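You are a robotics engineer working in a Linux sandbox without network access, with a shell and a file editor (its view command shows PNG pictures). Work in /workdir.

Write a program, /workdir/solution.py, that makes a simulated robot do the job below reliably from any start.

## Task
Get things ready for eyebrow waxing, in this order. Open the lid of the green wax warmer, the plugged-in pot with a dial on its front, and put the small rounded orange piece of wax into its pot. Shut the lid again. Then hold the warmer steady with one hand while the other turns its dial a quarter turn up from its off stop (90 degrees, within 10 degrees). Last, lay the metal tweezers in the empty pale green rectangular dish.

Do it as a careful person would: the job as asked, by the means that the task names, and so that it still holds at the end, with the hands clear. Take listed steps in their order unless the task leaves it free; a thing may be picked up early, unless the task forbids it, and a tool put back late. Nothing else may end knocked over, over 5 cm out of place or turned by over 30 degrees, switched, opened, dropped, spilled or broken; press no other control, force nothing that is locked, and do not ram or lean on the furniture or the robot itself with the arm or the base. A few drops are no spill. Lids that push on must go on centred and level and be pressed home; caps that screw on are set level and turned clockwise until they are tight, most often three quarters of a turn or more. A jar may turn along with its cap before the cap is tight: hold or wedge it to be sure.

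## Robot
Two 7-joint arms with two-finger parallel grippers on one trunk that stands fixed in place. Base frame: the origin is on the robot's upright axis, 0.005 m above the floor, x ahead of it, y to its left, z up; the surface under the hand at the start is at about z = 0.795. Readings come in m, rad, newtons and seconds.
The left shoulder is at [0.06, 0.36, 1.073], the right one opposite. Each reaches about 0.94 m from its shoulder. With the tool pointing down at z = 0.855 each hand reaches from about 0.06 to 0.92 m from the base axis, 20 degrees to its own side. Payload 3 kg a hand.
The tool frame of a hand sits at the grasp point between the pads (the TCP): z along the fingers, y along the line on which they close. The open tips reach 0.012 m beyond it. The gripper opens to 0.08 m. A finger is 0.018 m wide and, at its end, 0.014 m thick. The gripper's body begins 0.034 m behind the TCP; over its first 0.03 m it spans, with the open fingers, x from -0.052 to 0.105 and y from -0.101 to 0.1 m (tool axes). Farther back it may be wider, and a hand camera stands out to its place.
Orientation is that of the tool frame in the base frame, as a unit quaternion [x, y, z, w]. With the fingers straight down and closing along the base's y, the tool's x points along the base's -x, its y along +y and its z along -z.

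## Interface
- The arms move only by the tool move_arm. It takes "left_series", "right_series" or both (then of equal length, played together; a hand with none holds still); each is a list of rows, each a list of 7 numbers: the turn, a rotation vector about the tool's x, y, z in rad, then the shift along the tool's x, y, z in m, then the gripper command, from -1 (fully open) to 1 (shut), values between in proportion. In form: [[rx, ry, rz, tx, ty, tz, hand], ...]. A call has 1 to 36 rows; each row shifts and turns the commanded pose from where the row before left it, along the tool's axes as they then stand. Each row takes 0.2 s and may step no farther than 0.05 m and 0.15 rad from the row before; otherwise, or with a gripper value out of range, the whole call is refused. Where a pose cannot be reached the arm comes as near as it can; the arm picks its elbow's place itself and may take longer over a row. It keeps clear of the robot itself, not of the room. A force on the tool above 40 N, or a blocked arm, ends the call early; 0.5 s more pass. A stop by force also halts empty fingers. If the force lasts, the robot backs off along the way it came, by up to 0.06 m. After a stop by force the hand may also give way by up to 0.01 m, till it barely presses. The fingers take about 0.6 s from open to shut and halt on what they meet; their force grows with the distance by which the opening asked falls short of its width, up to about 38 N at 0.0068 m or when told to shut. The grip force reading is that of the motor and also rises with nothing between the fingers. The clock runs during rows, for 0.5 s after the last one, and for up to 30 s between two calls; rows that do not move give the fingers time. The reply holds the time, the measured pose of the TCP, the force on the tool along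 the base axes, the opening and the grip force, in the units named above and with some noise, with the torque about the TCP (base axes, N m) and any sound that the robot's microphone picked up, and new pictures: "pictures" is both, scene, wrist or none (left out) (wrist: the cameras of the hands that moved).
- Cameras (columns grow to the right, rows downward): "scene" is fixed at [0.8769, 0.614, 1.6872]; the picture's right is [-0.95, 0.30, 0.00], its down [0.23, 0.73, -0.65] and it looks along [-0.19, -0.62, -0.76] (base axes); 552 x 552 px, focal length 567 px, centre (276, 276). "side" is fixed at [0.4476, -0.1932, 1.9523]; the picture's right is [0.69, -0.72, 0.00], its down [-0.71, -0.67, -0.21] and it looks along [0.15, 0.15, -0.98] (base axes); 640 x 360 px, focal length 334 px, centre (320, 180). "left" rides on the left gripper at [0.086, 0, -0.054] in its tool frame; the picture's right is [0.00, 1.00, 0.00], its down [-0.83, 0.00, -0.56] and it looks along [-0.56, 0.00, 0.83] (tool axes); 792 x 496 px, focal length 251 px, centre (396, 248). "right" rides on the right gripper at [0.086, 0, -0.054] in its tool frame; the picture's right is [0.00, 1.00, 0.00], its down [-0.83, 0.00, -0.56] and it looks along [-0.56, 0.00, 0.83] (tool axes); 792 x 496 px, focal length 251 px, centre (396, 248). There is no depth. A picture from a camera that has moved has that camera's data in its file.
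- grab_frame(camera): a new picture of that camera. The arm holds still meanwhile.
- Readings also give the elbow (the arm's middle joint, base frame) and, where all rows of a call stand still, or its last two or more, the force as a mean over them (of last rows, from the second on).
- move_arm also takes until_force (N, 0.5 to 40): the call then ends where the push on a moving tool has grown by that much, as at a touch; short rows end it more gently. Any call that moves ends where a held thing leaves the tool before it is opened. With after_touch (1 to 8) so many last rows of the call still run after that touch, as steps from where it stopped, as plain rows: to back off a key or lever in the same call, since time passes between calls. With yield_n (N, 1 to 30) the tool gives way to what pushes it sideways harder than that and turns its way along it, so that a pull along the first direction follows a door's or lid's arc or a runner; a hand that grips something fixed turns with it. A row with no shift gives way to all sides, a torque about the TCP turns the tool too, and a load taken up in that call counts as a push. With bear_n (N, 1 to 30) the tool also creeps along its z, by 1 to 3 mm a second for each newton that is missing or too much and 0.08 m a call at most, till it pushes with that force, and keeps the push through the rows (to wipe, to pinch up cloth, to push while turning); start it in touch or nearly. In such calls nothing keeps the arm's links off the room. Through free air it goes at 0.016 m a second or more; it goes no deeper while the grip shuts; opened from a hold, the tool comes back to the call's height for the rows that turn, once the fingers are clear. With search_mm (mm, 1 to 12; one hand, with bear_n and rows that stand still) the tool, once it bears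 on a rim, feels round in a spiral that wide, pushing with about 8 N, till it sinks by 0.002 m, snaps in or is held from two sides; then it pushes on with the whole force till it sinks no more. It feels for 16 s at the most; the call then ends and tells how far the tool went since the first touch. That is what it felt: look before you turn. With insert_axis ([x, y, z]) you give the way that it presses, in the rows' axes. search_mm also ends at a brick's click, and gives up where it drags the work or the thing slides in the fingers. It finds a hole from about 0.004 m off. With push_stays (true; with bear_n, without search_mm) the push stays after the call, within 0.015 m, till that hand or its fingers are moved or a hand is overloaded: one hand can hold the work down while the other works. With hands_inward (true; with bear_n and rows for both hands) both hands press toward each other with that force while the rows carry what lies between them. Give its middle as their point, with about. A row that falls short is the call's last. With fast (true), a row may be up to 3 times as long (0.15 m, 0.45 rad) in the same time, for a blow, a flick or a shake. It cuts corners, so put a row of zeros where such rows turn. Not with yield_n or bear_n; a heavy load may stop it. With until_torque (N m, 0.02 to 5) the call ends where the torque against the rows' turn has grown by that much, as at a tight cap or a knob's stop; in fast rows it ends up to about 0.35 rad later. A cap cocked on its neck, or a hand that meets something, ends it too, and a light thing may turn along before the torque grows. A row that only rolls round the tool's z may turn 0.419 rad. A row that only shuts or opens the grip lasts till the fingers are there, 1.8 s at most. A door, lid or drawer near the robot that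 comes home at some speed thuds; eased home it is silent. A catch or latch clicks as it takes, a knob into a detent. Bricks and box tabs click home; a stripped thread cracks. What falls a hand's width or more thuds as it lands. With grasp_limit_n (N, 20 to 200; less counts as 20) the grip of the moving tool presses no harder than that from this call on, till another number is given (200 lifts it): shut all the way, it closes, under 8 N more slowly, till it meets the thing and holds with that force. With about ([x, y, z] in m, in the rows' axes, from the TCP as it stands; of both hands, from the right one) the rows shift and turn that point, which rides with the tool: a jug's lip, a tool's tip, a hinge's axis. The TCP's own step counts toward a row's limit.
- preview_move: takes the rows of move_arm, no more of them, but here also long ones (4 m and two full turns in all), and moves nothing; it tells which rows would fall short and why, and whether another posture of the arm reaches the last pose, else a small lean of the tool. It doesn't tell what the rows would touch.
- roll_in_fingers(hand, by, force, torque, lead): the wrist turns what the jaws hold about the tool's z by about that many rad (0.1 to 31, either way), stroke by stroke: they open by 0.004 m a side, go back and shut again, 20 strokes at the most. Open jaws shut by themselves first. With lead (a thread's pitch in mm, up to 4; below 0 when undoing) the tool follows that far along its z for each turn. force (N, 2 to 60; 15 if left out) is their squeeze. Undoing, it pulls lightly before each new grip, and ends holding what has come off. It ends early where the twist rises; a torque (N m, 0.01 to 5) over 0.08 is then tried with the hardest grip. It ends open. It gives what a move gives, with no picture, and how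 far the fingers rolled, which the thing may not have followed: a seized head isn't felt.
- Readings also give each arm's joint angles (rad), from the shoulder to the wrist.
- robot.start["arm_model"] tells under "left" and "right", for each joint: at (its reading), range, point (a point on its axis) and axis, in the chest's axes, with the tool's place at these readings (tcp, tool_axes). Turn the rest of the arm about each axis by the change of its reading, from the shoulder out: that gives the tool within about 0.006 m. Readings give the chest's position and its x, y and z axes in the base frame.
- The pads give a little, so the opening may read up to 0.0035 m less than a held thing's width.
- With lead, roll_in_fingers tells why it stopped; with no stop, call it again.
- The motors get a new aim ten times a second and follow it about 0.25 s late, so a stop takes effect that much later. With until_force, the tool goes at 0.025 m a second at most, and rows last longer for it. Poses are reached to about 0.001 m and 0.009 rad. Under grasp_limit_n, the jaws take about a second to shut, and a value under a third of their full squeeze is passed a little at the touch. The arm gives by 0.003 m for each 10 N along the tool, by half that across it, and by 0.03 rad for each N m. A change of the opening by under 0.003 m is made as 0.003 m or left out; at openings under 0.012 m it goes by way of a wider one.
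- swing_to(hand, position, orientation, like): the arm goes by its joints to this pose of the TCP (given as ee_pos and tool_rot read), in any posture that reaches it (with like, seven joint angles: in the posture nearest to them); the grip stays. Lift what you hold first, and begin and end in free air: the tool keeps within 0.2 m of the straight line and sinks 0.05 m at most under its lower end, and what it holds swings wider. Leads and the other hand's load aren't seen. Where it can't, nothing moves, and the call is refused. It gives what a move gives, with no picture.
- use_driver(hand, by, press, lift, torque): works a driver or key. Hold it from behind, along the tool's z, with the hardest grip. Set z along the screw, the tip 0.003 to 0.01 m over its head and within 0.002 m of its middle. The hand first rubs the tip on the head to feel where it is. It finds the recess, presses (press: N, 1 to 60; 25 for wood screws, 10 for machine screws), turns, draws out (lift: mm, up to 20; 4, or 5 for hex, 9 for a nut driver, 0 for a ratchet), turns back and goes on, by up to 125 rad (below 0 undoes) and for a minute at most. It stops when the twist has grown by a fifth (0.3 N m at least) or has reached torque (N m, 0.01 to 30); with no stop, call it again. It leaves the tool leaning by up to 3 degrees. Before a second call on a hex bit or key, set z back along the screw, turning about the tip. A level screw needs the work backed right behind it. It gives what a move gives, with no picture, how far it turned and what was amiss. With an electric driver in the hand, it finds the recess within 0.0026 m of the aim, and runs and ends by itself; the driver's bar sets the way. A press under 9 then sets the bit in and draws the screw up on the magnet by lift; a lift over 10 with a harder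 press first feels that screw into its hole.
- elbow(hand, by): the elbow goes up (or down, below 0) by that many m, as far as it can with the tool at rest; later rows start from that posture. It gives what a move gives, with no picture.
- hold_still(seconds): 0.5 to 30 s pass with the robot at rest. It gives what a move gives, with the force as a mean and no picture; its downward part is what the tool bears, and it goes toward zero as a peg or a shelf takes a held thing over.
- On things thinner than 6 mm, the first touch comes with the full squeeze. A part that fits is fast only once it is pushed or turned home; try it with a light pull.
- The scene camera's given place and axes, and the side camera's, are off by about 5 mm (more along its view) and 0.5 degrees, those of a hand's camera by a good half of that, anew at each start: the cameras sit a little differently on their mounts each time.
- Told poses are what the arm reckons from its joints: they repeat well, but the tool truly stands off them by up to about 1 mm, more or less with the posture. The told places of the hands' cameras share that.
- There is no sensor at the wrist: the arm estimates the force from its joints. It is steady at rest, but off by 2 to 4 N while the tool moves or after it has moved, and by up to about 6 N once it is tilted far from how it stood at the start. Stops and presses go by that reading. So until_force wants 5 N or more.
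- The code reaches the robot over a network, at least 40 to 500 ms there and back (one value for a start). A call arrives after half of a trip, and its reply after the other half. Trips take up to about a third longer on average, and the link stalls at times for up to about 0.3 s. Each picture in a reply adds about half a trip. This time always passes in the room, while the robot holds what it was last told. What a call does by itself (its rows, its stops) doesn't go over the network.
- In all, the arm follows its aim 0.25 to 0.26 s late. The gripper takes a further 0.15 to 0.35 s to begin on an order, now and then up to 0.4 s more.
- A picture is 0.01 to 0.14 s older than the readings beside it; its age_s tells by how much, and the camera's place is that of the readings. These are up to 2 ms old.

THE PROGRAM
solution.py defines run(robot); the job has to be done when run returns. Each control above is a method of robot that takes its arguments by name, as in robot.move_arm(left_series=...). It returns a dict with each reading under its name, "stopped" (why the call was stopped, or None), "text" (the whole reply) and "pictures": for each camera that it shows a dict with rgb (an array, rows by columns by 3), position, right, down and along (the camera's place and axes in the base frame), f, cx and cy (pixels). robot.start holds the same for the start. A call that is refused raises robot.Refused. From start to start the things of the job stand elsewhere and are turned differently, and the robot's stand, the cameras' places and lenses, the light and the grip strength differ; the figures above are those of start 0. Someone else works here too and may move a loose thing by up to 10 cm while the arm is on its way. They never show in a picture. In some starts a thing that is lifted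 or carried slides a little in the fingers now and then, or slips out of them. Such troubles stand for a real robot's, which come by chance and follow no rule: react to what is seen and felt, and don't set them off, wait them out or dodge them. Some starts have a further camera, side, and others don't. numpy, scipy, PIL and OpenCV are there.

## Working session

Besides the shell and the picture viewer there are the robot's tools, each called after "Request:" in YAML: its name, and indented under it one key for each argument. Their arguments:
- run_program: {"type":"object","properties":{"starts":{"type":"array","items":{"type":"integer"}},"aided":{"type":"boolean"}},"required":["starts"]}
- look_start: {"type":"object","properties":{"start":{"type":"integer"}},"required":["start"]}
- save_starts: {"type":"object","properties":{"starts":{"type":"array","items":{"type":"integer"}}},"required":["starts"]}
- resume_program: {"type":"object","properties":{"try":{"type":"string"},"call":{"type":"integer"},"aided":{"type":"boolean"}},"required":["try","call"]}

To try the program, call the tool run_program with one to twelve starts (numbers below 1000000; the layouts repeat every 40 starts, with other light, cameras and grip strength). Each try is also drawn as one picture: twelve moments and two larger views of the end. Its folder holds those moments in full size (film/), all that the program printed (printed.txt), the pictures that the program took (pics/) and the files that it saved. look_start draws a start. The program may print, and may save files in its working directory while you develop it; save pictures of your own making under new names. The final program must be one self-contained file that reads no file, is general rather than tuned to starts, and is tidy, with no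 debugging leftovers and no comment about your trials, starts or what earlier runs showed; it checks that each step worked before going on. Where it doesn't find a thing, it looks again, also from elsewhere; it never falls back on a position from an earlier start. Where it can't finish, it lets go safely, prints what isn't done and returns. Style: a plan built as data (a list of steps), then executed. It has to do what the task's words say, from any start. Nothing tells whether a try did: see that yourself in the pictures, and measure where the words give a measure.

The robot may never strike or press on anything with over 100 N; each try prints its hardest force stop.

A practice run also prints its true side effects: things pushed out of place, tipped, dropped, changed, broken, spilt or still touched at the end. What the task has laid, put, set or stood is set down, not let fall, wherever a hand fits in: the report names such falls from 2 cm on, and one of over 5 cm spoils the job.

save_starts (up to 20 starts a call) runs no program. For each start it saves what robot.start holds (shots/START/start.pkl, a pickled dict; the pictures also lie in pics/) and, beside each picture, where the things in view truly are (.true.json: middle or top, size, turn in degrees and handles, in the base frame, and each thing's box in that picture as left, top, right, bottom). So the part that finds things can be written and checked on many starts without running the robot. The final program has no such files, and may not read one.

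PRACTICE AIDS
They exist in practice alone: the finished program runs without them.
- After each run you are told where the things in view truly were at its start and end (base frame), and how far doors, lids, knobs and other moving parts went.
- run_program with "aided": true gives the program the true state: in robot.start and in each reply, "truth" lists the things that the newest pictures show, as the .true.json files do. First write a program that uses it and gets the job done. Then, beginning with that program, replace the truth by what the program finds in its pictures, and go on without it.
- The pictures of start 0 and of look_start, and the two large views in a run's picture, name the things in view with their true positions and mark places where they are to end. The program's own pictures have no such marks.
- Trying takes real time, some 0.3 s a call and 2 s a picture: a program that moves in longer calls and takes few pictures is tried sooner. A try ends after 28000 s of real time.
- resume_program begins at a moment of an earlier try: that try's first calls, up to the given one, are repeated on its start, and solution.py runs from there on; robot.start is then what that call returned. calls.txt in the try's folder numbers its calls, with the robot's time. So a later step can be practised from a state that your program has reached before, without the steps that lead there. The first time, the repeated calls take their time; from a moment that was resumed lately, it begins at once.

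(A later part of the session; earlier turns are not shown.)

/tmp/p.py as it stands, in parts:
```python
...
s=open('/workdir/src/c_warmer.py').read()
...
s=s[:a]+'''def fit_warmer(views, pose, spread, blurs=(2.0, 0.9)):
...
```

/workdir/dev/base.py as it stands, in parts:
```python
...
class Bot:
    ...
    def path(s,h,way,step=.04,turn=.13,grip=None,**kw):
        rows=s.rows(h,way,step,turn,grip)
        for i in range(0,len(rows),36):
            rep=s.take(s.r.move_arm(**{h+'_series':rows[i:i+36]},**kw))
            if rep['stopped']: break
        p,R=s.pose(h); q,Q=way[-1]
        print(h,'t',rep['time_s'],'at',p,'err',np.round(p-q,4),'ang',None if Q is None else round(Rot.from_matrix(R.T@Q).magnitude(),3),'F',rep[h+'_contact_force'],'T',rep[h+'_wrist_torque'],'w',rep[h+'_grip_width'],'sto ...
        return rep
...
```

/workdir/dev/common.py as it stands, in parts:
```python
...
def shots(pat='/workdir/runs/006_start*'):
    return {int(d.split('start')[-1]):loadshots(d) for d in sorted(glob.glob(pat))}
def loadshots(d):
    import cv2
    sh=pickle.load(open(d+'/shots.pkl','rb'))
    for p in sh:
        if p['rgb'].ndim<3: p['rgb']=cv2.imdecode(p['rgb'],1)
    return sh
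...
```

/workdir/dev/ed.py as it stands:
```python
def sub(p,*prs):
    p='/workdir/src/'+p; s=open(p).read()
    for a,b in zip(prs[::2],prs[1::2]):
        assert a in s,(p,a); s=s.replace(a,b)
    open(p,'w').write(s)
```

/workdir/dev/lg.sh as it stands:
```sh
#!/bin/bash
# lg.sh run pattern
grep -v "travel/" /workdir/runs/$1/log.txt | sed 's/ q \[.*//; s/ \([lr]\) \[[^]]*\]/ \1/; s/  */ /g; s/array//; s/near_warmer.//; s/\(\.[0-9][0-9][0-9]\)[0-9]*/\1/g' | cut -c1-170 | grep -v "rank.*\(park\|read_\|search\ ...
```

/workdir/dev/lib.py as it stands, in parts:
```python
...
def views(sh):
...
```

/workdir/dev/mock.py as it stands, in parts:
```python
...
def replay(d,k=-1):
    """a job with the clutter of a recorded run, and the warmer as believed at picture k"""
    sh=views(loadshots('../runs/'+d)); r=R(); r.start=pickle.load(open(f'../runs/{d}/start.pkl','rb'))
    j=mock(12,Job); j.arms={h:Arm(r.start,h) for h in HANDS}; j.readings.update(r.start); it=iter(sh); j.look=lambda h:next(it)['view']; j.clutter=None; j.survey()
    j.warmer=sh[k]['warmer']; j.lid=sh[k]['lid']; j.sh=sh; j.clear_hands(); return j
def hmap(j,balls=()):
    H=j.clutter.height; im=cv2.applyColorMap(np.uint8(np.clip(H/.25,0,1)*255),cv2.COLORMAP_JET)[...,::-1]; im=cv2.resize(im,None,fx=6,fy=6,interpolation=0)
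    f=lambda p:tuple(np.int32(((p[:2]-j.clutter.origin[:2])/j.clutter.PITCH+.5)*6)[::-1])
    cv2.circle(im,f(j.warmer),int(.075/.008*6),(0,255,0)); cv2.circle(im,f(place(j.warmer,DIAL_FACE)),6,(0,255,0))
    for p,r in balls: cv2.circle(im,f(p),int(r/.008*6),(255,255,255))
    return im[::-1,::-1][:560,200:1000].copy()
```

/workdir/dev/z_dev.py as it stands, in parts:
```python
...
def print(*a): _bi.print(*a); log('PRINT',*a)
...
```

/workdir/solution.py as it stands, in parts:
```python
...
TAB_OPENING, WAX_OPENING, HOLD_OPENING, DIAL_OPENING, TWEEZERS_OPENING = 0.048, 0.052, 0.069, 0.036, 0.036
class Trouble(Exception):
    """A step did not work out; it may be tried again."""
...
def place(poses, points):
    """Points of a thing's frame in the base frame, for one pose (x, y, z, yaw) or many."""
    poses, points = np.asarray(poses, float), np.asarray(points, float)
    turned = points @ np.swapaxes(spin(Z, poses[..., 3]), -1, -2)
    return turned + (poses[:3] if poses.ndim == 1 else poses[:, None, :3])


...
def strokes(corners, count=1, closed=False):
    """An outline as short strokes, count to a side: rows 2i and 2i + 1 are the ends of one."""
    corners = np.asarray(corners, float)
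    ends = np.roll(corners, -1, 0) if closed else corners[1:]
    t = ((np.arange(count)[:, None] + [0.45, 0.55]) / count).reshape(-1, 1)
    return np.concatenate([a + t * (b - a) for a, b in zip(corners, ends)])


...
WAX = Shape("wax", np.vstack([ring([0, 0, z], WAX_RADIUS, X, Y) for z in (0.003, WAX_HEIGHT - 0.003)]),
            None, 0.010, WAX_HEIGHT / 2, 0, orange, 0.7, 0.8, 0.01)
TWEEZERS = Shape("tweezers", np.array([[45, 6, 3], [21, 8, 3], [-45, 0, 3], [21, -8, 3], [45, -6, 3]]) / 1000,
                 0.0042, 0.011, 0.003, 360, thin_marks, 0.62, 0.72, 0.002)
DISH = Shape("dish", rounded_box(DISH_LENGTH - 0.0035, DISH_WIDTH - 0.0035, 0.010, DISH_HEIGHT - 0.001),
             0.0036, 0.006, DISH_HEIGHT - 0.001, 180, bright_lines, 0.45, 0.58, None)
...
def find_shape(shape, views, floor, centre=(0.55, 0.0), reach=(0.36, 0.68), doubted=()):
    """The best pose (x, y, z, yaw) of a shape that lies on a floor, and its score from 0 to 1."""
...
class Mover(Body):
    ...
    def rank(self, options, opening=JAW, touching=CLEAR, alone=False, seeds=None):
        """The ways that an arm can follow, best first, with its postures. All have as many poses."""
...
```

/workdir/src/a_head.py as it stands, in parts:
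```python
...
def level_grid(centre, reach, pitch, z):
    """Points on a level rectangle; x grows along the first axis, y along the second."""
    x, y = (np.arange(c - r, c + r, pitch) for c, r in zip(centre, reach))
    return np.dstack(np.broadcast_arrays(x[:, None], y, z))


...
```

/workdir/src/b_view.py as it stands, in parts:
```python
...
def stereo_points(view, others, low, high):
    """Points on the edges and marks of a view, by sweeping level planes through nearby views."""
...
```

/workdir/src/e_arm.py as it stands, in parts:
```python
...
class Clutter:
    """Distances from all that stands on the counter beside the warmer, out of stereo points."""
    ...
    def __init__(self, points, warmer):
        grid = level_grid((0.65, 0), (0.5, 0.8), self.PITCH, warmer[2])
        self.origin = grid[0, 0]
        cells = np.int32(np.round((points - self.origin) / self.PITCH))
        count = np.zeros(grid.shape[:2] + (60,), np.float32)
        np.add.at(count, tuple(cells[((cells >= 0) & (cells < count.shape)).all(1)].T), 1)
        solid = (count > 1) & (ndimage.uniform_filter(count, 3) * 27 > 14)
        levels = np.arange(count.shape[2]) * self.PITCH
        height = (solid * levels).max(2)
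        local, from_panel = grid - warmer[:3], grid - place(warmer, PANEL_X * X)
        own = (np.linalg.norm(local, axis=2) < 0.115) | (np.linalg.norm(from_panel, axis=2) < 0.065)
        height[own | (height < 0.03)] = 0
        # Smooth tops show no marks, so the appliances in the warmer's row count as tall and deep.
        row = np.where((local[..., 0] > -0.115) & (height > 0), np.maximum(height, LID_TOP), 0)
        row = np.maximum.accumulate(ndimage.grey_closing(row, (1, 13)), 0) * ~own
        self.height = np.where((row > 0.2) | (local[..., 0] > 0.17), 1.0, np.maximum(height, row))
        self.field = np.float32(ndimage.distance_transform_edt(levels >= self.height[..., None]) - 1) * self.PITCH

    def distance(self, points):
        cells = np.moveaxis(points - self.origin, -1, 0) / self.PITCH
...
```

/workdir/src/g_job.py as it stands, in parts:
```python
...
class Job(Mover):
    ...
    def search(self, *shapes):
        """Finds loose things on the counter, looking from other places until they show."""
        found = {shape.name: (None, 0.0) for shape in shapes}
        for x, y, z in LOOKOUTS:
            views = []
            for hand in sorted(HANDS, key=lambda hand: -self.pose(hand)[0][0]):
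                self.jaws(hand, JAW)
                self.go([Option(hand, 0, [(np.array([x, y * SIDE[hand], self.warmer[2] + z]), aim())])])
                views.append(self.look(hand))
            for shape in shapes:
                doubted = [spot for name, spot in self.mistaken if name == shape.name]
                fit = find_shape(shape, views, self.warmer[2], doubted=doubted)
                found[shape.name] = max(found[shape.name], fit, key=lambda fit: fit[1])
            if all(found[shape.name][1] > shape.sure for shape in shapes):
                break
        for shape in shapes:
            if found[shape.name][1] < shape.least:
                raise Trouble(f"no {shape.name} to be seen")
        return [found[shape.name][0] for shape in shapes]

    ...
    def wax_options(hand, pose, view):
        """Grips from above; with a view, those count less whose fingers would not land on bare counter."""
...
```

```bash
cd /workdir && dev/lg.sh 034_start1001 "PRINT|rank|lid_angle|find_warmer" | sed -n 1,75p | cut -c1-150
```

```text
 find_warmer (([ 0.88 , -0.067, 0.806, -4.912]), 0.579) 2.4s
 find_warmer (([ 0.878, -0.063, 0.807, -4.429]), 0.462) 2.5s
 lid_angle 18.25 0.1s
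 rank open_lid/prefer/best 72 151 right cost 0.70 (94, [42, 74]) crowd [0. 0.24 0. 0. ]
 find_warmer (([ 0.879, -0.064, 0.808, -4.632]), 0.562) 0.5s
 lid_angle 18.25 0.0s
 rank open_lid/lift_lid/face_warmer/prefer/best 6 172 right cost 2.99 None crowd [0. 0. 0. 0. 0.]
 rank open_lid/lift_lid/face_warmer/go/best 6 172 right cost 2.99 None crowd [0. 0. 0. 0. 0.]
 find_warmer (([ 0.879, -0.064, 0.808, -4.511]), 0.540) 0.5s
 rank open_lid/lift_lid/near_tab/go/best 36 164 right cost 0.37 (94, [52, 74]) crowd [0. 0.12 0. 0. ]
 find_warmer (([ 0.879, -0.064, 0.808, -4.524]), 0.561) 0.5s
 lid_angle 54.25 0.0s
 rank open_lid/near_tab/go/best 36 161 right cost 0.50 (94, [52, 74]) crowd [0. 0.12 0. 0. ]
 find_warmer (([ 0.879, -0.064, 0.808, -4.523]), 0.573) 0.5s
 lid_angle 93.25 0.0s
 rank load_wax NONE
 rank load_wax NONE
 rank load_wax/hand_for_pot/prefer/best NONE
PRINT put the wax into the pot: no arm gets there with room to spare
 rank load_wax NONE
 rank load_wax NONE
 rank load_wax/hand_for_pot/prefer/best NONE
PRINT put the wax into the pot: no arm gets there with room to spare
 rank survey/go/best 1 35 left cost 0.22 None crowd [0. 0. 0. 0. 0.]
 rank survey/go/best 1 34 right cost 0.24 None crowd [0. 0. 0. 0. 0.]
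 find_warmer (([ 0.88 , -0.068, 0.807, -4.6 ]), 0.587) 2.4s
 find_warmer (([ 0.877, -0.064, 0.808, -4.437]), 0.431) 2.3s
 lid_angle 92.25 0.1s
 rank load_wax NONE
 rank load_wax NONE
 rank load_wax/hand_for_pot/prefer/best NONE
PRINT put the wax into the pot: no arm gets there with room to spare
 rank survey/go/best 1 34 left cost 0.23 None crowd [0. 0. 0. 0. 0.]
 rank survey/go/best 1 34 right cost 0.28 None crowd [0. 0. 0. 0. 0.]
 find_warmer (([ 0.88 , -0.067, 0.806, -4.599]), 0.585) 2.1s
 find_warmer (([ 0.877, -0.064, 0.808, -4.303]), 0.466) 2.2s
 lid_angle 91.75 0.1s
 rank load_wax NONE
 rank load_wax NONE
 rank load_wax/hand_for_pot/prefer/best NONE
PRINT put the wax into the pot: no arm gets there with room to spare
 rank survey/go/best 1 37 left cost 0.22 None crowd [0. 0. 0. 0. 0.]
 rank survey/go/best 1 36 right cost 0.26 None crowd [0. 0. 0. 0. 0.]
 find_warmer (([ 0.881, -0.067, 0.806, -4.293]), 0.591) 2.2s
 find_warmer (([ 0.877, -0.064, 0.807, -4.103]), 0.454) 2.2s
 lid_angle 91.25 0.1s
 rank load_wax NONE
 rank load_wax NONE
 rank load_wax/hand_for_pot/prefer/best NONE
PRINT put the wax into the pot: no arm gets there with room to spare
 rank survey/go/best 1 37 left cost 0.22 None crowd [0. 0. 0. 0. 0.]
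 rank survey/go/best 1 37 right cost 0.24 None crowd [0. 0. 0. 0. 0.]
 find_warmer (([ 0.879, -0.067, 0.807, -4.937]), 0.593) 2.2s
 find_warmer (([ 0.879, -0.063, 0.806, -4.298]), 0.425) 2.0s
 lid_angle 92.25 0.1s
 rank load_wax 60 305 left cost 1.68 None crowd [0. 0.81 0. 0. 0. ]
 rank load_wax 60 296 right cost 1.75 None crowd [0. 0.81 0. 0. 2.37]
 rank load_wax/hand_for_pot/prefer/best 192 407 right cost 1.67 None crowd [0. 0.22 0.42 0. ]
 rank load_wax/take/near_thing/go/best 60 296 right cost 1.75 None crowd [0. 0.81 0. 0. 0. ]
 rank load_wax/take/near_thing/go/best 60 297 right cost 1.58 None crowd [0. 0.86 0. 0. 0. ]
 rank load_wax/go/best 96 407 right cost 1.56 None crowd [0. 0.22 0.42 0. ]
 find_warmer (([ 0.88 , -0.064, 0.808, -4.184]), 0.577) 0.6s
 rank load_wax/go/best 96 408 right cost 1.30 None crowd [0. 0.17 0.42 0. ]
 rank load_wax/wax_in_pot/go/best 9 202 right cost 0.41 None crowd [0. 0. 0. 0. 0.]
 find_warmer (([ 0.879, -0.064, 0.808, -4.828]), 0.508) 0.5s
 find_warmer (([ 0.879, -0.064, 0.808, -4.632]), 0.577) 0.5s
 lid_angle 93.75 0.0s
 rank shut_lid/prefer/best 12 45 right cost 0.78 (-2.0, [52, 74]) crowd [0. 0.38 0. 0. ]
 rank shut_lid/near_tab/go/best 6 102 right cost 0.78 (-2.0, [52, 74]) crowd [0. 0.38 0. 0. ]
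 find_warmer (([ 0.87 , -0.064, 0.808, -4.641]), 0.537) 0.5s
 lid_angle 0.25 0.0s
 find_warmer (([ 0.871, -0.064, 0.807, -4.212]), 0.542) 0.6s
 rank turn_dial/share_out 1980 712 left cost 0.57 None crowd [0. 0. 0. 0.]
 rank turn_dial/share_out 36 125 right cost 1.19 (39, -24, -5) crowd [0. 0. 0. 0.]
 rank turn_dial/share_out 1980 1086 right cost 0.49 None crowd [0. 0. 0. 0.]
```

```bash
cd /workdir && grep "find_shape wax" runs/034_start1001/log.txt | cut -c1-100; cd dev && cat > t1001.py <<'E'
from mock import *
j=replay('034_start1001',9)
for i,p in enumerate(j.sh[:14]): print(i,p['cam'],p['tag'])
im=hmap(j,[(np.array([.474,.156,0]),.016)])
p=[p for p in j.sh if 'search' in p['tag'] and p['cam']=='left'][0]
q=j.sh[1]
from PIL import Image
a=np.zeros((992,1592,3),np.uint8); a[:im.shape[0],:im.shape[1]]=im; a[:496,800:]=p['rgb']; a[496:,800:]=q['rgb']
Image.fromarray(a).save('/workdir/pics/t1001.png')
E
python t1001.py
```

```text
   find_shape wax (array([0.473, 0.154, 0.808, 0.   ]), 0.980233371257782) 0.1s
   find_shape wax (array([0.473, 0.155, 0.808, 0.   ]), 0.9801563620567322) 0.1s
   find_shape wax (array([0.473, 0.154, 0.807, 0.   ]), 0.9781929850578308) 0.1s
   find_shape wax (array([0.474, 0.154, 0.806, 0.   ]), 0.9790710210800171) 0.1s
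   find_shape wax (array([0.474, 0.154, 0.806, 0.   ]), 0.9787116050720215) 0.1s
   find_shape wax (array([0.473, 0.154, 0.807, 0.   ]), 0.9804303646087646) 0.1s
   find_shape wax (array([0.473, 0.156, 0.807, 0.   ]), 0.9629023671150208) 0.0s
   find_shape wax (array([0.475, 0.156, 0.807, 0.   ]), 0.972270131111145) 0.0s
   find_shape wax (array([ 0.878, -0.066,  0.864,  0.   ]), 0.9272651076316833) 0.0s
0 left survey
1 left survey
2 left survey
3 right survey
4 right survey
5 right survey
6 right open_lid/read_lid/near_warmer/see_warmer
7 right open_lid/lift_lid/face_warmer/near_warmer/see_warmer
8 right open_lid/lift_lid/read_lid/near_warmer/see_warmer
9 right open_lid/read_lid/near_warmer/see_warmer
10 right load_wax/search
11 left load_wax/search
12 right load_wax/search
13 left load_wax/search
```

View /workdir/pics/t1001.png

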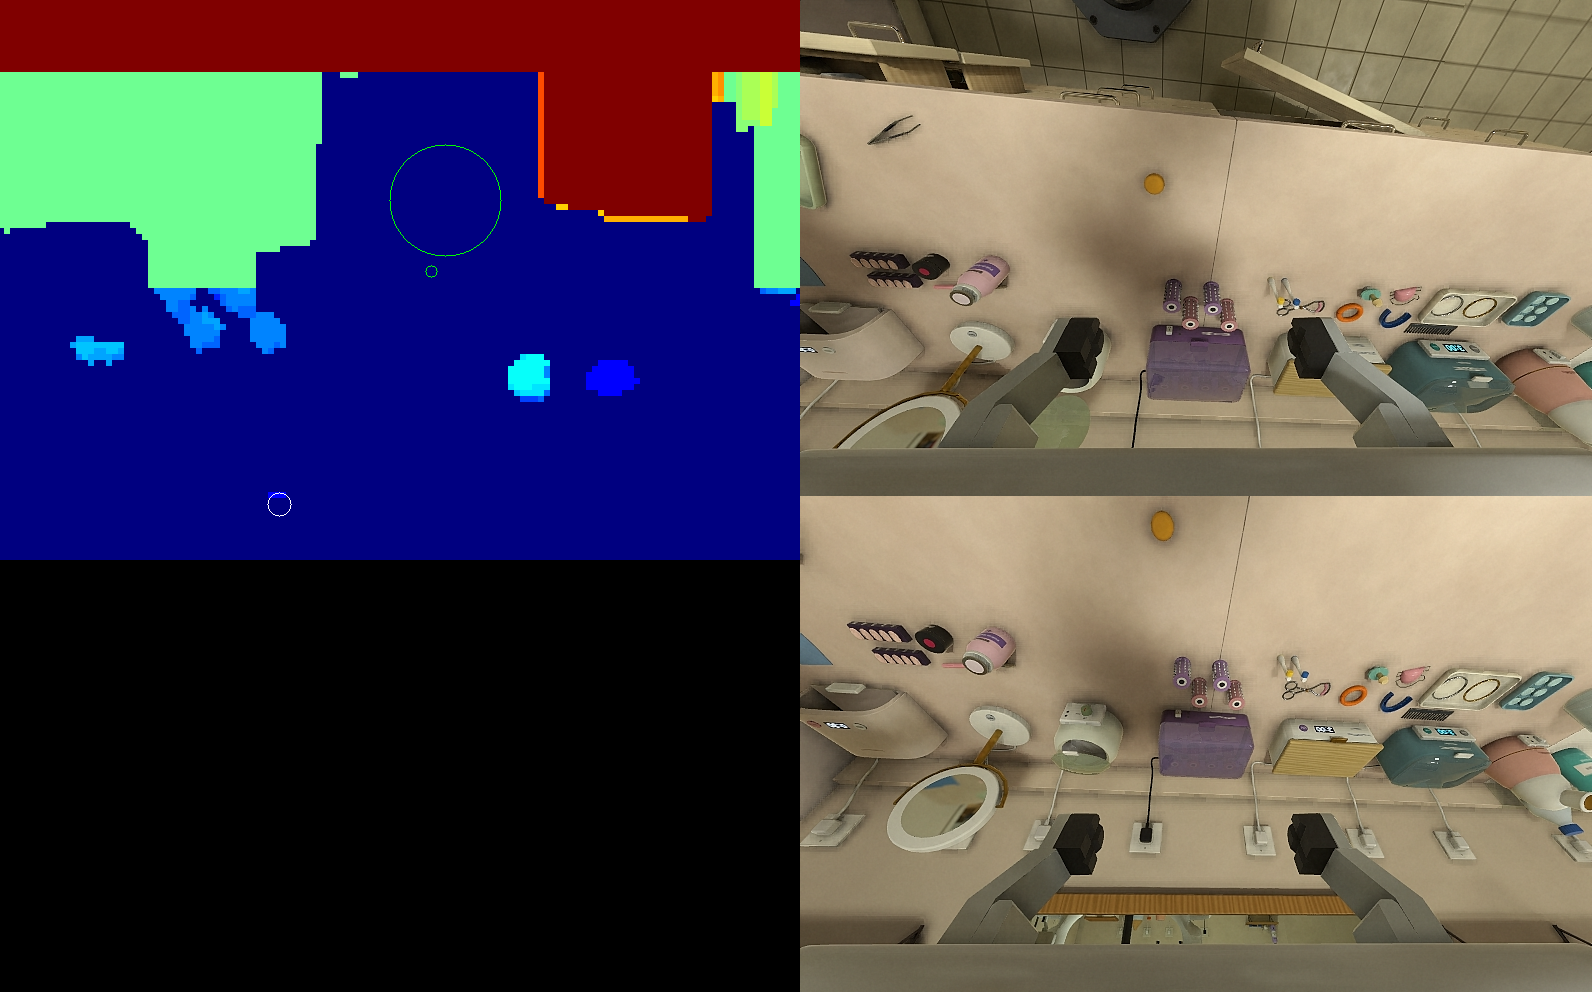

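```bash
cd /workdir; cd dev && cat > tph.py <<'E'
from mock import *
import glob
ds=sorted(glob.glob('../runs/0[23]*_start*/shots.pkl')+glob.glob('../runs/019_start*/shots.pkl'))
seen=set(); part=int(sys.argv[1]); L=[]
for f in ds[::-1]:
    d=os.path.dirname(f); s=d.split('_')[1]
    if s in seen: continue
    seen.add(s); L.append(d)
for d in L[part::2]:
    sh=loadshots(d); idx=[i for i,p in enumerate(sh) if p['tag'].endswith('survey')]
    if len(idx)%6: continue
    for k in range(0,len(idx),6):
        W=sh[idx[k+5]+1]['warmer']
        v=[p['view'] for p in views([sh[i] for i in idx[k:k+6]])]
        P=np.vstack([stereo_points(x[1],x[::2],W[2]-.04,W[2]+.35) for x in(v[:3],v[3:])])
        c=Clutter(P,W); g=level_grid((.65,0),(.5,.8),.008,W[2])
        lab,n=ndimage.label((c.height>0)&(g[...,0]<W[0]-.3)&(abs(g[...,1])<.45))
        print(os.path.basename(d),k//6,[(g[lab==i].mean(0)[:2].round(3).tolist(),int((lab==i).sum()),float(c.height[lab==i].max().round(3))) for i in range(1,n+1)],flush=True)
        for i in idx[k:k+6]: sh[i].pop('view')
E
(OMP_NUM_THREADS=1 python tph.py 0 > o0.txt 2>&1 & OMP_NUM_THREADS=1 python tph.py 1 > o1.txt 2>&1; wait); cat o0.txt o1.txt | cut -c1-220
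```

```text
034_start1001 0 [([0.486, 0.16], 3, 0.032)]
034_start1001 1 [([0.484, 0.162], 4, 0.04)]
034_start1001 2 [([0.482, 0.168], 4, 0.032)]
034_start1001 3 [([0.481, 0.162], 7, 0.04)]
034_start1001 4 [([0.486, 0.164], 2, 0.032)]
028_start6 0 []
028_start12 0 []
026_start225 0 []
026_start214 0 []
026_start204 0 [([0.51, -0.216], 1, 0.032)]
026_start200 0 []
025_start106 0 []
024_start26 0 []
023_start35 0 []
022_start29 0 []
021_start31 0 []
021_start27 0 []
020_start25 0 []
020_start119 0 [([0.494, -0.2], 1, 0.032)]
019_start9 0 [([0.489, -0.293], 3, 0.032)]
019_start108 0 []
031_start74 0 []
028_start38 0 []
026_start236 0 []
026_start220 0 []
026_start213 0 []
026_start203 0 []
025_start17 0 []
025_start103 0 []
023_start5 0 []
023_start117 0 []
022_start107 0 []
021_start30 0 []
021_start118 0 []
020_start15 0 []
020_start104 0 []
019_start13 0 []
019_start100 0 []
```

```bash
cd /workdir/dev && cat > p2.py <<'E'
from ed import sub
sub('e_arm.py',
'''        self.origin = grid[0, 0]
''','''        self.grid, self.origin, self.levels = grid, grid[0, 0], np.arange(60) * self.PITCH
''',
'''        count = np.zeros(grid.shape[:2] + (60,), np.float32)
''','''        count = np.zeros(grid.shape[:2] + self.levels.shape, np.float32)
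''',
'''        levels = np.arange(count.shape[2]) * self.PITCH
        height = (solid * levels).max(2)
''','''        height = (solid * self.levels).max(2)
''',
'''        self.field = np.float32(ndimage.distance_transform_edt(levels >= self.height[..., None]) - 1) * self.PITCH

''','''        self.field = self.distances()

    def distances(self):
        return np.float32(ndimage.distance_transform_edt(self.levels >= self.height[..., None]) - 1) * self.PITCH

    def omit(self, outline):
        """Takes a low thing out of the map, so that it does not bar the way to itself."""
        apart = cdist(self.grid[..., :2].reshape(-1, 2), strokes(outline, 3)[::2, :2]).min(1)
        own = (apart.reshape(self.height.shape) < 0.025) & (self.height > 0) & (self.height < 0.05)
        if own.any():
            self.height[own] = 0
            self.field = self.distances()

''')
sub('g_job.py',
'''            if found[shape.name][1] < shape.least:
                raise Trouble(f"no {shape.name} to be seen")
''','''            pose, quality = found[shape.name]
            if quality < shape.least:
                raise Trouble(f"no {shape.name} to be seen")
            self.clutter.omit(place(pose, shape.outline))
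''')
E
PYTHONPATH=. python p2.py && cat > t2.py <<'E'
from mock import *
for d,name,shape in(('034_start1001','wax',WAX),('026_start204','dish',DISH),('020_start119','dish',DISH),('019_start9','dish',DISH)):
    j=replay(d,9); c=j.clutter
    near=lambda:int(((c.height>0)&(c.grid[...,0]<j.warmer[0]-.3)&(abs(c.grid[...,1])<.45)).sum())
    v=[p['view'] for p in j.sh if 'search' in p['tag']][:2]
    b=near(); n0=len(j.rank(j.wax_options('left',find_shape(WAX,v,j.warmer[2])[0],None),WAX_OPENING,alone=True)); t0=(c.height>0).sum()
    for s in(WAX,DISH,TWEEZERS):
        p,q=find_shape(s,v,j.warmer[2]); c.omit(place(p,s.outline)); print(' ',s.name,p,round(q,2),near())
    print(d,b,near(),'removed',t0-(c.height>0).sum(),n0,len(j.rank(j.wax_options('left',find_shape(WAX,v,j.warmer[2])[0],None),WAX_OPENING,alone=True)))
E
OMP_NUM_THREADS=1 python t2.py; cd .. && ./build.sh final && awk 'length>120' solution.py | wc -l; python -m pyflakes solution.py 2>&1 | head
```

```text
  wax [0.47 0.15 0.81 0.  ] 0.98 0
  dish [  0.44  -0.41   0.81 148.  ] 0.77 0
  tweezers [  0.4   -0.21   0.81 110.5 ] 0.82 0
034_start1001 3 0 removed 3 0 278
  wax [0.37 0.2  0.8  0.  ] 0.98 1
  dish [ 0.49 -0.16  0.8  68.  ] 0.78 0
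  tweezers [  0.4   0.1   0.8 276.5] 0.86 0
026_start204 1 0 removed 1 269 269
  wax [0.69 0.11 0.8  0.  ] 0.94 1
  dish [  0.44  -0.16   0.8  146.5 ] 0.75 0
  tweezers [ 0.5   0.08  0.8  29.  ] 0.79 0
020_start119 1 0 removed 1 153 153
  wax [ 0.66 -0.06  0.8   0.  ] 0.96 3
  dish [  0.45  -0.35   0.8  101.5 ] 0.8 0
  tweezers [  0.38  -0.03   0.8  113.5 ] 0.87 0
019_start9 3 0 removed 3 90 90
1337 solution.py
0
python3.13: No module named pyflakes
```

```bash
cd /workdir && cp solution.py dev/final_v3.py; (setsid nohup dev/watch.sh 1500 >/dev/null 2>&1 &) ; echo started
```

```text
started
```

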